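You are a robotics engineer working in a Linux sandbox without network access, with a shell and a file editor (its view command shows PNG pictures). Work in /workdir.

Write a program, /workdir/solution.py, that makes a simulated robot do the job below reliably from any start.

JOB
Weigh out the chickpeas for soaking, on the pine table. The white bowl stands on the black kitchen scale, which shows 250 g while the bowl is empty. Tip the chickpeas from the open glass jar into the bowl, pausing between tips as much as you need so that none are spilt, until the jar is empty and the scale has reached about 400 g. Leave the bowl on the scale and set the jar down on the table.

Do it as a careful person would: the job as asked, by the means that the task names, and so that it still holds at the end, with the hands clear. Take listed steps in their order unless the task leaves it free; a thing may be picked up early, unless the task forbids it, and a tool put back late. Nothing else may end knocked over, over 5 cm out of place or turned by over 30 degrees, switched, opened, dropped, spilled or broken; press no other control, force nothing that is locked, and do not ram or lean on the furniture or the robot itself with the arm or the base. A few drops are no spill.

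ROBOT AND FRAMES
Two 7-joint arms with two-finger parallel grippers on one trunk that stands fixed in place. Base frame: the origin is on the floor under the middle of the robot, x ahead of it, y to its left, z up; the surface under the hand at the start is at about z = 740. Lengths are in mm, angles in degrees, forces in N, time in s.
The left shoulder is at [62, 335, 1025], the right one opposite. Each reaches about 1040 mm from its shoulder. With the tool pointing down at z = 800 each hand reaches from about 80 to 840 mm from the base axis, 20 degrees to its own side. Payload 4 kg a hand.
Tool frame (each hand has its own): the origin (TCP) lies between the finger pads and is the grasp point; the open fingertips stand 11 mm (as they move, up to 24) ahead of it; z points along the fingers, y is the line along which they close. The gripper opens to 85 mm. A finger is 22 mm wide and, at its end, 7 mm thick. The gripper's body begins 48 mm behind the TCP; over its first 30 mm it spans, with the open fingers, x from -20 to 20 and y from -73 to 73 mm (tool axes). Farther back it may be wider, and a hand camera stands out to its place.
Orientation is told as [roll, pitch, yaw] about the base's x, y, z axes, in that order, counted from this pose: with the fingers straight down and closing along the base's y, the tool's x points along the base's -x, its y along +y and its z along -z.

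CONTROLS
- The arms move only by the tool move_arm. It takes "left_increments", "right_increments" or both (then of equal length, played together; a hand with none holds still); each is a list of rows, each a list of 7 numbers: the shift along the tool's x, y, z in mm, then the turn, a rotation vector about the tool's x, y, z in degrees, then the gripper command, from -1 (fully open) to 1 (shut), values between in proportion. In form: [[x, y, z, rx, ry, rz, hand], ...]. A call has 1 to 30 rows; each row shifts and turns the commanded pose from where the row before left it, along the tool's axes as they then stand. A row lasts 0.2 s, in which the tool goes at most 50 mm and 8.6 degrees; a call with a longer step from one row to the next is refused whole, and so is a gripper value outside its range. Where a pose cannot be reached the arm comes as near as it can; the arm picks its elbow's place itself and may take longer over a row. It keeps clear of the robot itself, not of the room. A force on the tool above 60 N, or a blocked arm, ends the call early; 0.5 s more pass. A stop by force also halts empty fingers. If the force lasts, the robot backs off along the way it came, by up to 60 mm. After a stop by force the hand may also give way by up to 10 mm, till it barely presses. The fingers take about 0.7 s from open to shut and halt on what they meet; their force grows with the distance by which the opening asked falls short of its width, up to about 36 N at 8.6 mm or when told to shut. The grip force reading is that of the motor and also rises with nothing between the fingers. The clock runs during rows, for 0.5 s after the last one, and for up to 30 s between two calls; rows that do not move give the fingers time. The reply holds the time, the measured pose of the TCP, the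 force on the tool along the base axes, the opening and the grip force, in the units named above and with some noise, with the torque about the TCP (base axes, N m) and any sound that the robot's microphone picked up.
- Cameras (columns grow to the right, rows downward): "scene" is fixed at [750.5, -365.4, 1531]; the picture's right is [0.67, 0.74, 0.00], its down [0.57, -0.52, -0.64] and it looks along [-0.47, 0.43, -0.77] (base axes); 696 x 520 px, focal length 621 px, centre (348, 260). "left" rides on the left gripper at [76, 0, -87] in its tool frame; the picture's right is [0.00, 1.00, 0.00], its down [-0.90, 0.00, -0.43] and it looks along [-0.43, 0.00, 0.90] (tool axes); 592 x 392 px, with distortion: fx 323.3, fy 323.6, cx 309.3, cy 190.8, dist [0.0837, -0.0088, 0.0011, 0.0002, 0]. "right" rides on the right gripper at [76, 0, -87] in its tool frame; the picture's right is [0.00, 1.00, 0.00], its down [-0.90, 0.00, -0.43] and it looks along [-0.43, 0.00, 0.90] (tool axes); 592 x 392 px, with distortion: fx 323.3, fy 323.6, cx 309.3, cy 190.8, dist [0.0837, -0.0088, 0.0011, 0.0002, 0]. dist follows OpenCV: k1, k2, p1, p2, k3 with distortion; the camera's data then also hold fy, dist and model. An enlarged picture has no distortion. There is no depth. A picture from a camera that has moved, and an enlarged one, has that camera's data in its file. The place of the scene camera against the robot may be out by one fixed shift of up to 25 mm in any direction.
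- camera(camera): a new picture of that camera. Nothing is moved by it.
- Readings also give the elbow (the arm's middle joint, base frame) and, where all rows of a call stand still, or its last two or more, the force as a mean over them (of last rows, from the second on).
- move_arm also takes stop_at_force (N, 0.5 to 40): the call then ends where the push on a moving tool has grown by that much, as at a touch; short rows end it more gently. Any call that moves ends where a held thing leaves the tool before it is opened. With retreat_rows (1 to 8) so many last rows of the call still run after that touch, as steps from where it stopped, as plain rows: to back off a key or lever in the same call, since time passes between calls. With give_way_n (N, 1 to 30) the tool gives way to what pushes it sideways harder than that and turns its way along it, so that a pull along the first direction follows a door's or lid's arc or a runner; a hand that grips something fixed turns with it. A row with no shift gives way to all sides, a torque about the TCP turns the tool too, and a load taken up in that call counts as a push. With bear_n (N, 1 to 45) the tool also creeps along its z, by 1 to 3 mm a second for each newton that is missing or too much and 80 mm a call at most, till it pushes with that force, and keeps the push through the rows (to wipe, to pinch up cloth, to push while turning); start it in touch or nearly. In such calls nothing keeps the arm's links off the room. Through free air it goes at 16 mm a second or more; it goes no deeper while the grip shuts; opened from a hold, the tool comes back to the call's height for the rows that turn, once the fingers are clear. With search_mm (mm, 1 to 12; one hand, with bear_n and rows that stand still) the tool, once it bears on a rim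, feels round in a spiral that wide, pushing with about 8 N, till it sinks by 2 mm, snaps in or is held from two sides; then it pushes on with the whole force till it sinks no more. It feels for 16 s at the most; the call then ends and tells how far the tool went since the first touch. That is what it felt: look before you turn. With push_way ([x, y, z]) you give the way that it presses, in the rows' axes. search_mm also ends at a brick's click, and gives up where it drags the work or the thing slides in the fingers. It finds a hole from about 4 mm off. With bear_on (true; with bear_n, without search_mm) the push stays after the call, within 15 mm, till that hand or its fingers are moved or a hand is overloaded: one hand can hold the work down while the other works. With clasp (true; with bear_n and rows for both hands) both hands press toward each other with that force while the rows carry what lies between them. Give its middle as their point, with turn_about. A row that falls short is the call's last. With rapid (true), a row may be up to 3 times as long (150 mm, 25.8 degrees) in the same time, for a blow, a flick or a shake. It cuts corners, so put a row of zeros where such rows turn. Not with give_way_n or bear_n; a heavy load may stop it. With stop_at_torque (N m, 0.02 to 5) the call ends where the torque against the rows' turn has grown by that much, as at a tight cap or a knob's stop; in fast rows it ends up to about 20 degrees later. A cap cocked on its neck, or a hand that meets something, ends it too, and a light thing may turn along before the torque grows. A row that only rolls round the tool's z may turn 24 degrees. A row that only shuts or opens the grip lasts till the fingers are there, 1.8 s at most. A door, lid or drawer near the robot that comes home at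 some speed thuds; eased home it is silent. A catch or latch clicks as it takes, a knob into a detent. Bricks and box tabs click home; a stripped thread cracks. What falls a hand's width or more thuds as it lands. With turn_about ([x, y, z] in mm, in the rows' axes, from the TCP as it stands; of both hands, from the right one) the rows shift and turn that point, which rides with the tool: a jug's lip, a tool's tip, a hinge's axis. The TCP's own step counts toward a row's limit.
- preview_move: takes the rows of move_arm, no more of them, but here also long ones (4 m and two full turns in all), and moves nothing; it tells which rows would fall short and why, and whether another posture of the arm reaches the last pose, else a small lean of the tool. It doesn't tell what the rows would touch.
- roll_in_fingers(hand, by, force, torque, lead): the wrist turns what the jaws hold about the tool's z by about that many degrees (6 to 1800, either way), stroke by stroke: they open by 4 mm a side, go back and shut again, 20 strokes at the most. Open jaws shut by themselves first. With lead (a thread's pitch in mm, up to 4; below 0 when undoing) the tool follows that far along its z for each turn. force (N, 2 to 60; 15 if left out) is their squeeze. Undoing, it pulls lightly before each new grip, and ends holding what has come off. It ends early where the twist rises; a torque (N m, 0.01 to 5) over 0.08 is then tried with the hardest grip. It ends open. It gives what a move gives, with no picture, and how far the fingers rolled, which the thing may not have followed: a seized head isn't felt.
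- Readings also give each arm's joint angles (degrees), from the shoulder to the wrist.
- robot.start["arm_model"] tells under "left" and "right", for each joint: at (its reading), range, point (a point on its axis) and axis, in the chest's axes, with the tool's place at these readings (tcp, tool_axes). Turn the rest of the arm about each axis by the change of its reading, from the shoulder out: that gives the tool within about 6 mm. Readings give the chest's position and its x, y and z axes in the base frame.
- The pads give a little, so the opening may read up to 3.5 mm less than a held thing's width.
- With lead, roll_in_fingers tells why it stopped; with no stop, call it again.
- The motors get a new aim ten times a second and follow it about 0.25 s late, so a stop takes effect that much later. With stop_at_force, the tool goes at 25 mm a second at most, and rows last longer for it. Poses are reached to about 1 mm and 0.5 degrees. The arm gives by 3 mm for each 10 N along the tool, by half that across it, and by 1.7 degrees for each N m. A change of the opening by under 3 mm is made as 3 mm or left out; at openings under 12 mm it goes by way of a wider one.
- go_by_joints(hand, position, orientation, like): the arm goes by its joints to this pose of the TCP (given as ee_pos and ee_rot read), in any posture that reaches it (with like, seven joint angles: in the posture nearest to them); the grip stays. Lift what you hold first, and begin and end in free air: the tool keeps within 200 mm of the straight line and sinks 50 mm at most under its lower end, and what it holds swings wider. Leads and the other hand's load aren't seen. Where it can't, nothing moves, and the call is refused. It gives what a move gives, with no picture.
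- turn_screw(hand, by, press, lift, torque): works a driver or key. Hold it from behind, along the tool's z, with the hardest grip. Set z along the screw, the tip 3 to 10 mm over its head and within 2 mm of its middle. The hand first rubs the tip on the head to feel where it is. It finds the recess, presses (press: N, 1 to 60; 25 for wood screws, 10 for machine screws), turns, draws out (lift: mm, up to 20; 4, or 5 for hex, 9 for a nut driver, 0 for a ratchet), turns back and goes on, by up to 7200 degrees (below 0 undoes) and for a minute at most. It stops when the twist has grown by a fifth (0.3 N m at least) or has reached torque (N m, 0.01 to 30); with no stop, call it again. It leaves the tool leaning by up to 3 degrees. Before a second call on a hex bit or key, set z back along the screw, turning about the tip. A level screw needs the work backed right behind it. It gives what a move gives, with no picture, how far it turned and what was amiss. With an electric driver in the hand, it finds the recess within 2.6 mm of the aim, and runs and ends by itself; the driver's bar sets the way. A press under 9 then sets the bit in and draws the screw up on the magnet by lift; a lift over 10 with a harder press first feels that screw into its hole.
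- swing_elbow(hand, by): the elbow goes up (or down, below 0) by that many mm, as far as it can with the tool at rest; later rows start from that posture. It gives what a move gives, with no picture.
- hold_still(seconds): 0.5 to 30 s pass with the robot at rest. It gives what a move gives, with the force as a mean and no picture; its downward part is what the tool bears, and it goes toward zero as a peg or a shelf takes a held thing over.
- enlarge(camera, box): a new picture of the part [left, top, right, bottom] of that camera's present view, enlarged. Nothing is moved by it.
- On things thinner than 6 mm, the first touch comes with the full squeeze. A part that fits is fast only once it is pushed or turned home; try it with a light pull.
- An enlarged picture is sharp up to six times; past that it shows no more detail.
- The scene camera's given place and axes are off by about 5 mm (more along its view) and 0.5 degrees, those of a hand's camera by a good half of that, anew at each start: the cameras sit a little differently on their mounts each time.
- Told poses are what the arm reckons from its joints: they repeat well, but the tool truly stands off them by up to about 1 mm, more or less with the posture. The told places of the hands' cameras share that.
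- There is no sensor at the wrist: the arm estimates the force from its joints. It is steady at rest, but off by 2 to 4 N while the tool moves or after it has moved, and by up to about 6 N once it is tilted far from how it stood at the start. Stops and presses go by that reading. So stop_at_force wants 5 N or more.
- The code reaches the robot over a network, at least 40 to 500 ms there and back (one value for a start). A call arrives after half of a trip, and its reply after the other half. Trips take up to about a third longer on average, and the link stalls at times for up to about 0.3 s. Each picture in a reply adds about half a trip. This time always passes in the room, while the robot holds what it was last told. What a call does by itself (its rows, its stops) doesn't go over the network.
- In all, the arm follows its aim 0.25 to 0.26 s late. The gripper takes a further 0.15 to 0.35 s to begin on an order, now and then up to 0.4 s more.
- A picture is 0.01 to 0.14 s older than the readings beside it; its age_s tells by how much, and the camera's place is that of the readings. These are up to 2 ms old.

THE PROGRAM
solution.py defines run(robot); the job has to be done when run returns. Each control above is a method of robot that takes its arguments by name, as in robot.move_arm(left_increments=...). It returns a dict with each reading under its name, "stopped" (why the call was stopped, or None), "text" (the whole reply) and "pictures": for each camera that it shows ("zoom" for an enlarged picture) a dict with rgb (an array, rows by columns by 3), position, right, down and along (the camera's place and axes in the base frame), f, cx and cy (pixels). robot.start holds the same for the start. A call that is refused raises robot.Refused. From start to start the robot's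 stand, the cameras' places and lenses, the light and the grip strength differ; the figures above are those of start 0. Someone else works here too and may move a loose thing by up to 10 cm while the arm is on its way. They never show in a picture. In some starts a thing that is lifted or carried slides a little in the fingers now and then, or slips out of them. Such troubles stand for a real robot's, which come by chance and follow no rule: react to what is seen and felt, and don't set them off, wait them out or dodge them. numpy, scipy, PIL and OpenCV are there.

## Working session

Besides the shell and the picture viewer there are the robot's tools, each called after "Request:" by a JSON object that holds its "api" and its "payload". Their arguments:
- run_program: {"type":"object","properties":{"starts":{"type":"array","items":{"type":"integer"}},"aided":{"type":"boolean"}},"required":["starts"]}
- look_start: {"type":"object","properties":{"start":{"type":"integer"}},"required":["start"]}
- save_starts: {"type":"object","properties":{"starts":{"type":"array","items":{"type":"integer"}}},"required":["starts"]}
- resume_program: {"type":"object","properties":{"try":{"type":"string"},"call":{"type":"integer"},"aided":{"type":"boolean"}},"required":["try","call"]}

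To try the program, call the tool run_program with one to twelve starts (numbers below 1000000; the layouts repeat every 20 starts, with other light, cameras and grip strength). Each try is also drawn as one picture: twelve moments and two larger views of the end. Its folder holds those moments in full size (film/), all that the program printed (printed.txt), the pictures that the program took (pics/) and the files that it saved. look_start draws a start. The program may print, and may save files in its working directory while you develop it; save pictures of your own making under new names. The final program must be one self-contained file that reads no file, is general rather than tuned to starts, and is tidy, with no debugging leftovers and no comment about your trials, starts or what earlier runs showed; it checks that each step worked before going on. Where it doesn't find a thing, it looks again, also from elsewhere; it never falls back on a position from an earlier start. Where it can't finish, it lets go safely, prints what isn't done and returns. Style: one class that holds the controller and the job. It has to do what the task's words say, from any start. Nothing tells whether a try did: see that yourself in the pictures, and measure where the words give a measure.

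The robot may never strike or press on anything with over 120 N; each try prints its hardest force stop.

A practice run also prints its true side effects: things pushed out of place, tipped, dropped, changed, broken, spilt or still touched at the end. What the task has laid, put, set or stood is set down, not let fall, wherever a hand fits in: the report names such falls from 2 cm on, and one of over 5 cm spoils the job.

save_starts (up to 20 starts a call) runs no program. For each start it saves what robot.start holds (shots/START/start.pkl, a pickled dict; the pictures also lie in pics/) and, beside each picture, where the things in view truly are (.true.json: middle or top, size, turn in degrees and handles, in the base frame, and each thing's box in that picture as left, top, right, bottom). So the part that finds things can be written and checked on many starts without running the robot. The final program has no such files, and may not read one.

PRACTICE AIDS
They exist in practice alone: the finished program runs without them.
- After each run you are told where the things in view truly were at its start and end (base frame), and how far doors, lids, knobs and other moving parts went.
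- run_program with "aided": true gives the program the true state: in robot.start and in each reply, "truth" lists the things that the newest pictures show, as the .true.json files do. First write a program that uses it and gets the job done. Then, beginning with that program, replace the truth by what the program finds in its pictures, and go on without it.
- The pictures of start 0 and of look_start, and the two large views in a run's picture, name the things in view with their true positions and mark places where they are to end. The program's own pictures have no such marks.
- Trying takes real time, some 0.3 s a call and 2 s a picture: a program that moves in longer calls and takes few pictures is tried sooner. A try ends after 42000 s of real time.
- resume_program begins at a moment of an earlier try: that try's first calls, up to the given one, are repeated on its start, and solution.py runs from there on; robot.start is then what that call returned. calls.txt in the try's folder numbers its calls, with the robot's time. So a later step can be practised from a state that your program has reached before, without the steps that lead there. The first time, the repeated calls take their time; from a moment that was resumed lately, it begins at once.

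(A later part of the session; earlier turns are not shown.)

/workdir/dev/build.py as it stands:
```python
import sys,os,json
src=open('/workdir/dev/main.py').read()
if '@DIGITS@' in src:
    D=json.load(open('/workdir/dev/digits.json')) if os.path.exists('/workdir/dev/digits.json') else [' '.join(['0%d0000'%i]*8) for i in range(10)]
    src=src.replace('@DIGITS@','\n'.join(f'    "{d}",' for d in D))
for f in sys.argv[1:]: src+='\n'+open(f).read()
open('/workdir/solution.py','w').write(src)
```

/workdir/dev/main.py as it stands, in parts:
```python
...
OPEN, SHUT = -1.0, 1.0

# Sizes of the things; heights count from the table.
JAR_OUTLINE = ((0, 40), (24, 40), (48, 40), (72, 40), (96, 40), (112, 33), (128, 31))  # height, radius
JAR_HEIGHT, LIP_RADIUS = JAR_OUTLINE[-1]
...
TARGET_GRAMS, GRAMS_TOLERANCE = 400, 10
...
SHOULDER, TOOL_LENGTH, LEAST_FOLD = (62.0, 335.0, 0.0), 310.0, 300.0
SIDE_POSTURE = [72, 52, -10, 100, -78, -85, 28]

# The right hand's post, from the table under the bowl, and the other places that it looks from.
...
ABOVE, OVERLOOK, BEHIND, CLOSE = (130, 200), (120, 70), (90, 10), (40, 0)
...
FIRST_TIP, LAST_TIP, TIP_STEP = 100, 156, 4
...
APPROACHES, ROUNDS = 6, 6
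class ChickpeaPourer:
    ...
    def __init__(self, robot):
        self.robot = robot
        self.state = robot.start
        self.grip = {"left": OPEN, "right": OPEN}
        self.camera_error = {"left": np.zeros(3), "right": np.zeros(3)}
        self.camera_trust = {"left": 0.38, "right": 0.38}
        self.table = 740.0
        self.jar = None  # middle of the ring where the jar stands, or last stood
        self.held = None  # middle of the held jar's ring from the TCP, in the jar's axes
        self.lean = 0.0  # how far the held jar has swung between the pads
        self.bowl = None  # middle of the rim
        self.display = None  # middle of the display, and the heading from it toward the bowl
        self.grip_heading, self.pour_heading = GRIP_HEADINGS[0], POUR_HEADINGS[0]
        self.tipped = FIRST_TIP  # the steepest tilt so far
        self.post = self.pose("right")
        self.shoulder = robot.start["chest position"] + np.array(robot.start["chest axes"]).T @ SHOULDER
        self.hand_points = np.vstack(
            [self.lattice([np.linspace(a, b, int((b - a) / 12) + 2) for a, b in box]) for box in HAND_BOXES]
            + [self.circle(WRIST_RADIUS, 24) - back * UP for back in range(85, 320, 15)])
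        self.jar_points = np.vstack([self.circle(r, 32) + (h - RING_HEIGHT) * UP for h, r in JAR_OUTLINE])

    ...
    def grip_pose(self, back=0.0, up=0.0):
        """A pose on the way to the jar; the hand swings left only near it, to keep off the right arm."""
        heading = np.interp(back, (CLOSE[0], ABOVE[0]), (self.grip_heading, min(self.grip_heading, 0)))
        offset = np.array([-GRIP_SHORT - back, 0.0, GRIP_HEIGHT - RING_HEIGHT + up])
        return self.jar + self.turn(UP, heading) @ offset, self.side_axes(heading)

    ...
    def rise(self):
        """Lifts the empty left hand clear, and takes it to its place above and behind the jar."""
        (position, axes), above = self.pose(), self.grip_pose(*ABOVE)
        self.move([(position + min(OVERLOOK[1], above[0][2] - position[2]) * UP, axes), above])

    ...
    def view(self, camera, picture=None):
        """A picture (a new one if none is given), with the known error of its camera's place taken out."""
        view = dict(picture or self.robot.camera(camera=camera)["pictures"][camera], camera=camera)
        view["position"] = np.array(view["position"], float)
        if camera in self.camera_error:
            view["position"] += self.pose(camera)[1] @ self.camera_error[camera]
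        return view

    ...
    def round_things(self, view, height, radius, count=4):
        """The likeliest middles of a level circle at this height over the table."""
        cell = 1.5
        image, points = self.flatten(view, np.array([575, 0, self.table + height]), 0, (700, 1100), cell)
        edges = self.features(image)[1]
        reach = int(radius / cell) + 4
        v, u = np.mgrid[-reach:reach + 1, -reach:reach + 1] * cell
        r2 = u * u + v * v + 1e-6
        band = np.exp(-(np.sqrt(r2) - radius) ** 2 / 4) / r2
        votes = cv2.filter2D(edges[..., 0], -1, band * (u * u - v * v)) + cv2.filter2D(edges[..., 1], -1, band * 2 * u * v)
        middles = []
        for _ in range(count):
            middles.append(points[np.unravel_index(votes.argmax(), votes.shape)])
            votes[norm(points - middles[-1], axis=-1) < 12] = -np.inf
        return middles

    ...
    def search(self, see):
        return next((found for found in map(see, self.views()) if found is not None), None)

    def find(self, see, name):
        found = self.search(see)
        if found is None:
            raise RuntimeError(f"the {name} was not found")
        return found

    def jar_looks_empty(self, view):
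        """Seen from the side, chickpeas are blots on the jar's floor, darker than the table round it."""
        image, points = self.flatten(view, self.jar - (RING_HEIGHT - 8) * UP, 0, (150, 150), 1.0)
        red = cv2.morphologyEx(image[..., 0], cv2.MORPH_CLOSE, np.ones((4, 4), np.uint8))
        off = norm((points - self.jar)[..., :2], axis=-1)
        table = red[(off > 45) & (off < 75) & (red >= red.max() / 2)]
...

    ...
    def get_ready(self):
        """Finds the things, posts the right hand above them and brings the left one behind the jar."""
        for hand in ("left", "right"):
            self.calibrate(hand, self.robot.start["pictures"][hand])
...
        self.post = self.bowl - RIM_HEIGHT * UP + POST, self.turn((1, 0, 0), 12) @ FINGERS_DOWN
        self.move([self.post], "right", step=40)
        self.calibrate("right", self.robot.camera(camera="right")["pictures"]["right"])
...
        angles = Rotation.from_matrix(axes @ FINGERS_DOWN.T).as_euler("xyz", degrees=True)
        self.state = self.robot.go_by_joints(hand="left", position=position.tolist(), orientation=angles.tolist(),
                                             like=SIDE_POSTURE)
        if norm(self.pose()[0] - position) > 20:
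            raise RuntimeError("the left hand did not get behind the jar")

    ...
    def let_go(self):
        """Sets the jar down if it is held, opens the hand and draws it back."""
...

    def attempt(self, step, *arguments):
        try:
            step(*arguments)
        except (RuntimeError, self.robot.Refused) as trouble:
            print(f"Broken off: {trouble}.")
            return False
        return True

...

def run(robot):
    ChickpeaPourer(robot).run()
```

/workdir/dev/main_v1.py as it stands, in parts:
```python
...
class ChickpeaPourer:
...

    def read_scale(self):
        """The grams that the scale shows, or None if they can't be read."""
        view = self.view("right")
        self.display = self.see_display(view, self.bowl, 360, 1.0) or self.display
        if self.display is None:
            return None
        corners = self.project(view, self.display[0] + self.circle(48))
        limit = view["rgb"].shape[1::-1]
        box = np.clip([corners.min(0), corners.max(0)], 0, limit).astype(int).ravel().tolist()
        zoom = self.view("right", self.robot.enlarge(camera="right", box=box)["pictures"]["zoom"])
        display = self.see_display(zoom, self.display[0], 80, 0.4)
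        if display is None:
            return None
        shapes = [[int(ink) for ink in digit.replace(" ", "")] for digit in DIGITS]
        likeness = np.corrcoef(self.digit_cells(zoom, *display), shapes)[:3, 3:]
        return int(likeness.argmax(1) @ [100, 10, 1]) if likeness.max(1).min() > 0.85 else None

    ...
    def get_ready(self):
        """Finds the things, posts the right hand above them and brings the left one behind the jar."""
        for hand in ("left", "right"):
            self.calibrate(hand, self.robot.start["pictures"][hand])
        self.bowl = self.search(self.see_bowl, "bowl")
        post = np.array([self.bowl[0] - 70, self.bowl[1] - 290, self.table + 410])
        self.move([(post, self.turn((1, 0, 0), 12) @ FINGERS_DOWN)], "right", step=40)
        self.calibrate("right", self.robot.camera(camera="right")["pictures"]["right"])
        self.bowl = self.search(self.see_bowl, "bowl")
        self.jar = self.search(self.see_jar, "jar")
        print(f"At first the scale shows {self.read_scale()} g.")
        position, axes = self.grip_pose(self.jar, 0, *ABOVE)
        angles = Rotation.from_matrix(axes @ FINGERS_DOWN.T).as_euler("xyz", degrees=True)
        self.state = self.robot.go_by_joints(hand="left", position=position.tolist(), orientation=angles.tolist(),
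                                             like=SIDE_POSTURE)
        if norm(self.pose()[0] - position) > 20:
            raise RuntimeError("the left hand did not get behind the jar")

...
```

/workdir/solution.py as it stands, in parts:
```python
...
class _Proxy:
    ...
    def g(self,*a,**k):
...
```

View /tmp/m.png

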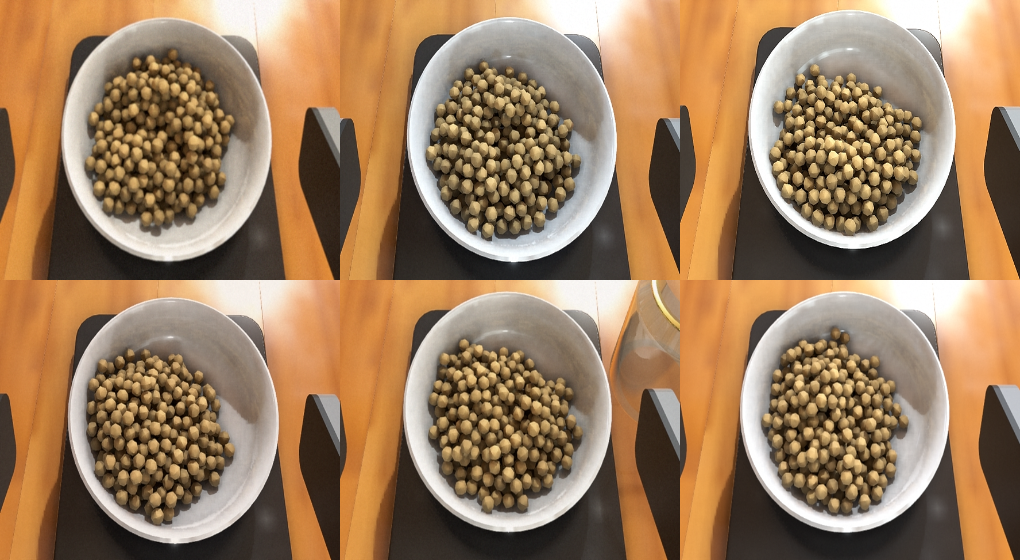

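```bash
cd /workdir && python3 - <<'E'
s=open('/workdir/dev/main.py').read()
def rep(a,b):
    global s
    assert s.count(a)==1,(s.count(a),a)
    s=s.replace(a,b)
rep('''# Sizes of the things; heights count from the table.
''','''# The table's rough height, and the middle and size of the part of it that is searched.
TABLE_HEIGHT, SEARCH_MIDDLE, SEARCH_SIZE = 740.0, (575.0, 0.0), (700.0, 1100.0)

# Sizes of the things; heights count from the table.
''')
rep('self.table = 740.0','self.table = TABLE_HEIGHT')
rep('np.array([575, 0, self.table + height]), 0, (700, 1100), cell)','np.array([*SEARCH_MIDDLE, self.table + height]), 0, SEARCH_SIZE, cell)')
rep('''SIDE_POSTURE = [72, 52, -10, 100, -78, -85, 28]
''','''SIDE_POSTURE = [72, 52, -10, 100, -78, -85, 28]  # joint angles with the elbow up and the fingers ahead
SIDE_LIMITS = (395.0, -165.0, 0.0)  # nearer or farther right, that posture would meet the right arm
''')
rep('''        position, axes = self.grip_pose(*ABOVE)
        angles =''','''        position, axes = self.grip_pose(*ABOVE)
        position = np.maximum(position, SIDE_LIMITS)
        angles =''')
rep('''        self.tipped = FIRST_TIP  # the steepest tilt so far
''','''        self.tipped = FIRST_TIP  # the steepest tilt so far
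        self.grams = None  # the scale's last reading
''')
rep('''        print(f"At first the scale shows {self.search(self.see_grams)} g.")
''','''        self.read_scale()
''')
rep('''    def jar_looks_empty(''','''    def read_scale(self):
        self.grams = self.search(self.see_grams)
        print("The scale can't be read." if self.grams is None else f"The scale shows {self.grams} g.")

    def jar_looks_empty(''')
rep('''        votes = cv2.filter2D(edges[..., 0], -1, band * (u * u - v * v)) + cv2.filter2D(edges[..., 1], -1, band * 2 * u * v)
''','''        votes = cv2.filter2D(edges[..., 0], -1, band * (u * u - v * v))
        votes += cv2.filter2D(edges[..., 1], -1, band * 2 * u * v)
''')
a=s.index('    def attempt(self'); b=s.index('def run(robot):')
s=s[:a]+'''    def empty_jar(self):
        """Pours, with a new grip each round, until the jar is seen to be empty or gives no more."""
        last_tip = LAST_TIP
        for _ in range(ROUNDS):
            before = self.grams
            poured = self.attempt(self.pick_up) and self.attempt(self.pour, last_tip)
            self.let_go()
            looks_empty = self.jar_looks_empty(self.view("left"))
            self.read_scale()
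            self.rise()
            if self.grams is None:
                emptied = poured and looks_empty
            else:
                emptied = (looks_empty and self.grams >= TARGET_GRAMS) or (poured and self.grams == before)
            if emptied:
                return
            if poured:
                last_tip = LAST_TIP + 2 * TIP_STEP
        raise RuntimeError("the jar is not yet empty")

    def check_weight(self):
        grams = self.grams or self.find(self.see_grams, "scale's reading")
        if abs(grams - TARGET_GRAMS) > GRAMS_TOLERANCE:
            raise RuntimeError(f"the scale shows {grams} g")

    def check_jar_stands(self):
        self.find(self.see_jar, "standing jar")

    def attempt(self, step, *arguments):
        """Runs a step and tells whether it worked."""
        try:
            step(*arguments)
        except (RuntimeError, self.robot.Refused) as trouble:
            print(f"Broken off: {trouble}.")
            return False
        return True

    def run(self):
        steps = {"get ready to take the jar": self.get_ready,
                 "empty the jar into the bowl": self.empty_jar,
                 "see that the jar stands on the table": self.check_jar_stands,
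                 f"see that the scale shows about {TARGET_GRAMS} g": self.check_weight}
        for done, step in enumerate(steps.values()):
            if not self.attempt(step):
                if self.grip["left"] == SHUT and self.attempt(self.let_go):
                    self.attempt(self.rise)
                print(f"Not done: {'; '.join(list(steps)[done:])}.")
                return
        print("Done: the chickpeas are weighed out and the empty jar stands on the table.")


'''+s[b:]
open('/workdir/dev/main.py','w').write(s)
E
python3 dev/build.py && awk 'length>120{print FILENAME": "FNR": "length}' solution.py; sed -n 1,110p solution.py
```

```text
"""Tips the chickpeas from the glass jar into the bowl on the kitchen scale.

The left hand takes the jar from the side and pours; the right hand hovers above and watches.
The clear jar is found by the gold ring round its neck. Lengths are in mm and angles in degrees;
a pose is (position, axes) of a tool in the base frame.
"""
from itertools import cycle, product

import cv2
import numpy as np
from numpy.linalg import norm
from scipy.spatial.transform import Rotation

UP = np.array([0.0, 0.0, 1.0])
FINGERS_DOWN = np.diag([-1.0, 1.0, -1.0])
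FINGERS_AHEAD = np.array([[0.0, 0.0, 1.0], [0.0, -1.0, 0.0], [1.0, 0.0, 0.0]])
OPEN, SHUT = -1.0, 1.0

# The table's rough height, and the middle and size of the part of it that is searched.
TABLE_HEIGHT, SEARCH_MIDDLE, SEARCH_SIZE = 740.0, (575.0, 0.0), (700.0, 1100.0)

# Sizes of the things; heights count from the table.
JAR_OUTLINE = ((0, 40), (24, 40), (48, 40), (72, 40), (96, 40), (112, 33), (128, 31))  # height, radius
JAR_HEIGHT, LIP_RADIUS = JAR_OUTLINE[-1]
RING_HEIGHT, RING_RADIUS = 112.3, 31.35
RING_HALF_WIDTH, RING_HALF_HEIGHT = 2.2, 1.3
RING_SEEN = 0.36  # the least quality of a fit that counts as seeing the ring
RIM_HEIGHT, RIM_RADIUS = 65.0, 74.0
SCALE_HEIGHT, SCALE_HALF_SIZE = 18.0, (110.0, 85.0)
DISPLAY_SIZE, DISPLAY_TO_MIDDLE = (24.0, 60.0), 86.0
TARGET_GRAMS, GRAMS_TOLERANCE = 400, 10

# The display's digits, 0 to 9, as 8 rows of 6 cells that hold from 0 to 9 parts of ink.
DIGITS = (
    "114531 158683 185076 293067 293066 384075 058682 004520",
    "112421 148941 143930 002830 102830 201830 135964 034444",
    "114531 178694 142176 000493 004840 248300 188664 144443",
    "114531 178694 142185 003672 002683 141067 187585 014530",
    "111351 102892 116782 137382 283282 498998 100282 000141",
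    "135553 177553 175111 188983 043177 031057 177584 014530",
    "013541 148684 285011 197882 296176 384067 148584 003530",
    "155554 266687 211283 111761 103920 306700 118500 004200",
    "014541 178585 285076 048682 167375 393057 177485 014540",
    "014531 178683 294076 185177 149887 311166 167682 014520",
)

# The hand as boxes (x, y and z range in the tool frame), and the edges of the finger at +y that its
# camera sees: both ends, a point on the finger's side, and a weight; y counts from the pad's face.
HAND_BOXES = (((-14, 14), (-57, 57), (-30, 13)), ((-20, 20), (-73, 73), (-85, -25)),
              ((-53, -30), (-20, 20), (-120, -80)), ((40, 97), (-13, 13), (-118, -80)),
              ((35, 78), (-47, 47), (-172, -135)))
WRIST_RADIUS = 45.0
FINGER_EDGES = (((11, 1, 11), (11, 6.5, 11), (11, 4, 0), 5), ((9, 0, 11), (-6, 0, 11), (0, 0, 0), 10),
                ((-11, 0, 4), (-11, 0, -20), (0, 0, -8), 14), ((11, 8, 9), (11, 8, 3), (11, 0, 6), 4))

# The left arm: its shoulder from the chest, and how near its wrist may come to that.
SHOULDER, TOOL_LENGTH, LEAST_FOLD = (62.0, 335.0, 0.0), 310.0, 300.0
SIDE_POSTURE = [72, 52, -10, 100, -78, -85, 28]  # joint angles with the elbow up and the fingers ahead
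SIDE_LIMITS = (395.0, -165.0, 0.0)  # nearer or farther right, that posture would meet the right arm

# The right hand's post, from the table under the bowl, and the other places that it looks from.
POST = (-70.0, -290.0, 410.0)
LOOKOUTS = ((-50, -80, 40), (80, -40, 40), (0, 0, 0))

# The grip; the stops on the way to it are given as (back, up).
GRIP_HEIGHT, GRIP_PITCH, GRIP_SHORT = 61.0, 8.0, 1.0
MOST_OUT, MOST_SLIDE, MOST_LEAN = 8.0, 17.0, 10.0  # a jar that has shifted more is gripped anew
GRIP_HEADINGS = (0, 12, -12, 24, -24, 36, 48)
ABOVE, OVERLOOK, BEHIND, CLOSE = (130, 200), (120, 70), (90, 10), (40, 0)

# The pour.
POUR_HEADINGS = (100, 108, 116, 124, 132, 140, 90, 80)
UPRIGHT_HEADING = 88.0  # from this the pour swings to its own heading as the jar tilts
POUR_SPIN = 20.0  # the hand's turn round the jar's axis; it keeps the hand's camera off the bowl
LIP_PLACE = ((0, 50, 80, 100, 140), (-112, -54, -34, -22, -16))  # tilt, lip from the bowl's middle
FIRST_TIP, LAST_TIP, TIP_STEP = 100, 156, 4
SPREAD_RADIUS = 28.0
CLEARANCE = 10.0
APPROACHES, ROUNDS = 6, 6


class ChickpeaPourer:
    """Controller and job. A step that fails its check raises RuntimeError."""

    def __init__(self, robot):
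        self.robot = robot
        self.state = robot.start
        self.grip = {"left": OPEN, "right": OPEN}
        self.camera_error = {"left": np.zeros(3), "right": np.zeros(3)}
        self.camera_trust = {"left": 0.38, "right": 0.38}
        self.table = TABLE_HEIGHT
        self.jar = None  # middle of the ring where the jar stands, or last stood
        self.held = None  # middle of the held jar's ring from the TCP, in the jar's axes
        self.lean = 0.0  # how far the held jar has swung between the pads
        self.bowl = None  # middle of the rim
        self.display = None  # middle of the display, and the heading from it toward the bowl
        self.grip_heading, self.pour_heading = GRIP_HEADINGS[0], POUR_HEADINGS[0]
        self.tipped = FIRST_TIP  # the steepest tilt so far
        self.grams = None  # the scale's last reading
        self.post = self.pose("right")
        self.shoulder = robot.start["chest position"] + np.array(robot.start["chest axes"]).T @ SHOULDER
        self.hand_points = np.vstack(
            [self.lattice([np.linspace(a, b, int((b - a) / 12) + 2) for a, b in box]) for box in HAND_BOXES]
            + [self.circle(WRIST_RADIUS, 24) - back * UP for back in range(85, 320, 15)])
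        self.jar_points = np.vstack([self.circle(r, 32) + (h - RING_HEIGHT) * UP for h, r in JAR_OUTLINE])

    # ---- Geometry ----

    @staticmethod
    def turn(axis, angle):
```

```bash
cd /workdir && sed -n '/def views/,$p' dev/main.py | sed -n 1,235p
```

```text
    def views(self):
        """Pictures from both hands, then from other places of the right hand, at last from the scene camera."""
        yield self.view("right")
        yield self.view("left")
        for shift in LOOKOUTS:
            self.attempt(self.move, [(self.post[0] + shift, self.post[1])], "right")
            yield self.view("right")
        yield self.view("scene")

    def search(self, see):
        return next((found for found in map(see, self.views()) if found is not None), None)

    def find(self, see, name):
        found = self.search(see)
        if found is None:
            raise RuntimeError(f"the {name} was not found")
        return found

    def read_scale(self):
        self.grams = self.search(self.see_grams)
        print("The scale can't be read." if self.grams is None else f"The scale shows {self.grams} g.")

    def jar_looks_empty(self, view):
        """Seen from the side, chickpeas are blots on the jar's floor, darker than the table round it."""
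        image, points = self.flatten(view, self.jar - (RING_HEIGHT - 8) * UP, 0, (150, 150), 1.0)
        red = cv2.morphologyEx(image[..., 0], cv2.MORPH_CLOSE, np.ones((4, 4), np.uint8))
        off = norm((points - self.jar)[..., :2], axis=-1)
        table = red[(off > 45) & (off < 75) & (red >= red.max() / 2)]
        return table.size > 0 and np.mean(red[off < 32] < 0.74 * np.median(table)) < 0.05

    def check_hold(self):
        """Makes sure that the jar is still between the fingers, and notes how far it has slid."""
        if not 72 < self.state["left_finger_gap"] < 83:
            self.held = None
            raise RuntimeError("the jar is not between the fingers")
        view, (position, axes) = self.halved(self.view("left")), self.pose()

        def fit(lean, span):
            jar_axes = self.jar_axes(axes, lean)
            ring = position + jar_axes @ self.held
            ring, quality = self.fit_ring(view, ring, jar_axes, span, (1.5, 1.5, 1), doubt=0.012)
            return quality, (ring - position) @ jar_axes, lean

        fits = [fit(self.lean + swing, (12, 1.5, 25)) for swing in np.linspace(-6, 6, 9)]
        quality, held, lean = max(fits, key=lambda found: found[0])
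        if quality > max(RING_SEEN, fit(self.lean, (0, 0, 0))[0] + 0.04):
            self.held, self.lean = held, lean

    def check_firm_hold(self):
        self.check_hold()
        out, _, slide = self.held - (RING_HEIGHT - GRIP_HEIGHT) * UP
        if out > MOST_OUT or abs(slide) > MOST_SLIDE or abs(self.lean) > MOST_LEAN:
            raise RuntimeError("the jar has shifted too far in the fingers")

    # ---- The job ----

    def get_ready(self):
        """Finds the things, posts the right hand above them and brings the left one behind the jar."""
        for hand in ("left", "right"):
            self.calibrate(hand, self.robot.start["pictures"][hand])
        self.bowl = self.find(self.see_bowl, "bowl")
        self.post = self.bowl - RIM_HEIGHT * UP + POST, self.turn((1, 0, 0), 12) @ FINGERS_DOWN
        self.move([self.post], "right", step=40)
        self.calibrate("right", self.robot.camera(camera="right")["pictures"]["right"])
        self.bowl = self.find(self.see_bowl, "bowl")
        self.jar = self.find(self.see_jar, "jar")
        self.read_scale()
        position, axes = self.grip_pose(*ABOVE)
        position = np.maximum(position, SIDE_LIMITS)
        angles = Rotation.from_matrix(axes @ FINGERS_DOWN.T).as_euler("xyz", degrees=True)
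        self.state = self.robot.go_by_joints(hand="left", position=position.tolist(), orientation=angles.tolist(),
                                             like=SIDE_POSTURE)
        if norm(self.pose()[0] - position) > 20:
            raise RuntimeError("the left hand did not get behind the jar")

    def plan_grip(self):
        """Picks a heading for the grip at which the hand passes scale and bowl, within the arm's reach."""
        for tightness, self.grip_heading in product((0, 12, 24), GRIP_HEADINGS):
            path = [self.grip_pose(*stop) for stop in (ABOVE, OVERLOOK, BEHIND, CLOSE, (0, 0))]
            if max(map(self.lift_needed, path)) <= tightness and self.reachable(path):
                return
        self.grip_heading = GRIP_HEADINGS[0]
        raise RuntimeError("the hand has no free way to the jar")

    def sight_jar(self, view, span, step):
        """Refines the standing jar's place from the left hand's picture; tells whether it is still there."""
        ring, quality = self.fit_ring(view, self.jar, self.jar_axes(self.pose()[1]), span, step)
        if quality > RING_SEEN:
            self.jar = ring
        return quality > RING_SEEN

    def approach(self):
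        """Brings the open fingers round the jar, looking at each stop. Tells whether they got there."""
        self.jar = seen_at = self.find(self.see_jar, "jar")
        self.plan_grip()

        def moved():
            ring = self.see_jar(self.view("right"))
            return ring is not None and norm((ring - seen_at)[:2]) > 10

        self.move([self.grip_pose(*ABOVE), self.grip_pose(*OVERLOOK)])
        picture = self.robot.camera(camera="left")["pictures"]["left"]
        self.calibrate("left", picture)
        if not self.sight_jar(self.view("left", picture), (20, 14, 14), (2, 2, 1)) or moved():
            return False
        self.table = self.jar[2] - RING_HEIGHT
        self.move([self.grip_pose(*BEHIND)])
        if moved():
            return False
        self.move([self.grip_pose(*CLOSE)], step=15)
        if self.sight_jar(self.view("left"), (4, 4, 3), 1):
            touched = self.move([self.grip_pose()], step=5, touch=12)
            if not touched and self.sight_jar(self.view("left"), (4, 4, 3), 1):
                return True
        self.draw_back(CLOSE[0])
        return False

    def pick_up(self):
        for _ in range(APPROACHES):
            if self.approach():
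                break
            self.rise()
        else:
            raise RuntimeError("the fingers could not be brought round the jar")
        self.set_grip(SHUT)
        position, axes = self.pose()
        self.held, self.lean = (self.jar - position) @ self.jar_axes(axes), 0.0
        self.check_hold()
        self.move([self.lowest(self.pose())], step=5)
        self.check_hold()

    def plan_pour(self, last_tip):
        """Picks a heading for the pour at which the arm reaches all of it without folding tight."""
        self.display = self.see_display(self.view("right"), self.bowl, 360, 1.0)
        for self.pour_heading in POUR_HEADINGS:
            path = [self.pour_pose(tilt) for tilt in np.linspace(0, last_tip, 12)]
            path += [self.pour_pose(last_tip, shift) for shift in self.circle(SPREAD_RADIUS, 8)]
            fold = min(norm(position - TOOL_LENGTH * axes[:, 2] - self.shoulder) for position, axes in path)
            if fold > LEAST_FOLD and self.reachable(path):
                return
        raise RuntimeError("the bowl is out of the arm's reach")

    def pour(self, last_tip):
        """Empties the jar in small tips, each spread round the bowl's middle and followed by a pause."""
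        self.bowl = self.find(self.see_bowl, "bowl")
        self.plan_pour(last_tip)
        self.carry(self.pour_pose(0))
        for tilt in (40, 75, FIRST_TIP):
            self.check_firm_hold()
            bowl = self.see_bowl(self.view("right"))
            if bowl is not None and norm(bowl - self.bowl) > 8:
                self.bowl = bowl
                self.plan_pour(last_tip)
                self.carry(self.pour_pose(self.tilt()))
            self.tip_to(tilt)
        first_tip = max(FIRST_TIP, self.tipped - 3 * TIP_STEP)
        if first_tip > FIRST_TIP:
            self.check_firm_hold()
            self.tip_to(first_tip, pace=1.0)
        circuit = cycle(self.circle(SPREAD_RADIUS, 20))
        for start in range(first_tip, last_tip, TIP_STEP):
            self.check_firm_hold()
            tilts = np.linspace(start, start + TIP_STEP, 16)
            self.move([self.pour_pose(tilt, shift) for tilt, shift in zip(tilts, circuit)], step=15, rest=4)
            self.tipped = max(self.tipped, start + TIP_STEP)

    def put_back(self):
        """Rights the jar and lowers it onto the place where it was taken."""
        for tilt in (FIRST_TIP, 50, 0):
            if self.tilt() > tilt + 4:
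                self.check_hold()
                self.tip_to(tilt)
        self.check_hold()
        self.carry(self.standing_pose())
        self.check_hold()
        position, axes = self.pose()
        position[2] = self.standing_pose()[0][2] - 8
        self.move([(position, axes)], step=2, rest=0, touch=6)
        if self.lift_needed(self.pose()) < CLEARANCE - 3:
            raise RuntimeError("the jar has not reached the table")
        self.held = None

    def let_go(self):
        """Sets the jar down if it is held, opens the hand and draws it back."""
        for _ in range(3):
            if self.held is not None:
                self.attempt(self.put_back)
        if self.held is not None:
            raise RuntimeError("the jar could not be set down and is still held")
        if self.grip["left"] == SHUT:
            self.set_grip(OPEN)
            self.draw_back(CLOSE[0])

    def empty_jar(self):
        """Pours, with a new grip each round, until the jar is seen to be empty or gives no more."""
        last_tip = LAST_TIP
        for _ in range(ROUNDS):
            before = self.grams
            poured = self.attempt(self.pick_up) and self.attempt(self.pour, last_tip)
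            self.let_go()
            looks_empty = self.jar_looks_empty(self.view("left"))
            self.read_scale()
            self.rise()
            if self.grams is None:
                emptied = poured and looks_empty
            else:
                emptied = (looks_empty and self.grams >= TARGET_GRAMS) or (poured and self.grams == before)
            if emptied:
                return
            if poured:
                last_tip = LAST_TIP + 2 * TIP_STEP
        raise RuntimeError("the jar is not yet empty")

    def check_weight(self):
        grams = self.grams or self.find(self.see_grams, "scale's reading")
        if abs(grams - TARGET_GRAMS) > GRAMS_TOLERANCE:
            raise RuntimeError(f"the scale shows {grams} g")

    def check_jar_stands(self):
        self.find(self.see_jar, "standing jar")

    def attempt(self, step, *arguments):
        """Runs a step and tells whether it worked."""
        try:
            step(*arguments)
        except (RuntimeError, self.robot.Refused) as trouble:
            print(f"Broken off: {trouble}.")
            return False
        return True

    def run(self):
        steps = {"get ready to take the jar": self.get_ready,
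                 "empty the jar into the bowl": self.empty_jar,
                 "see that the jar stands on the table": self.check_jar_stands,
                 f"see that the scale shows about {TARGET_GRAMS} g": self.check_weight}
```

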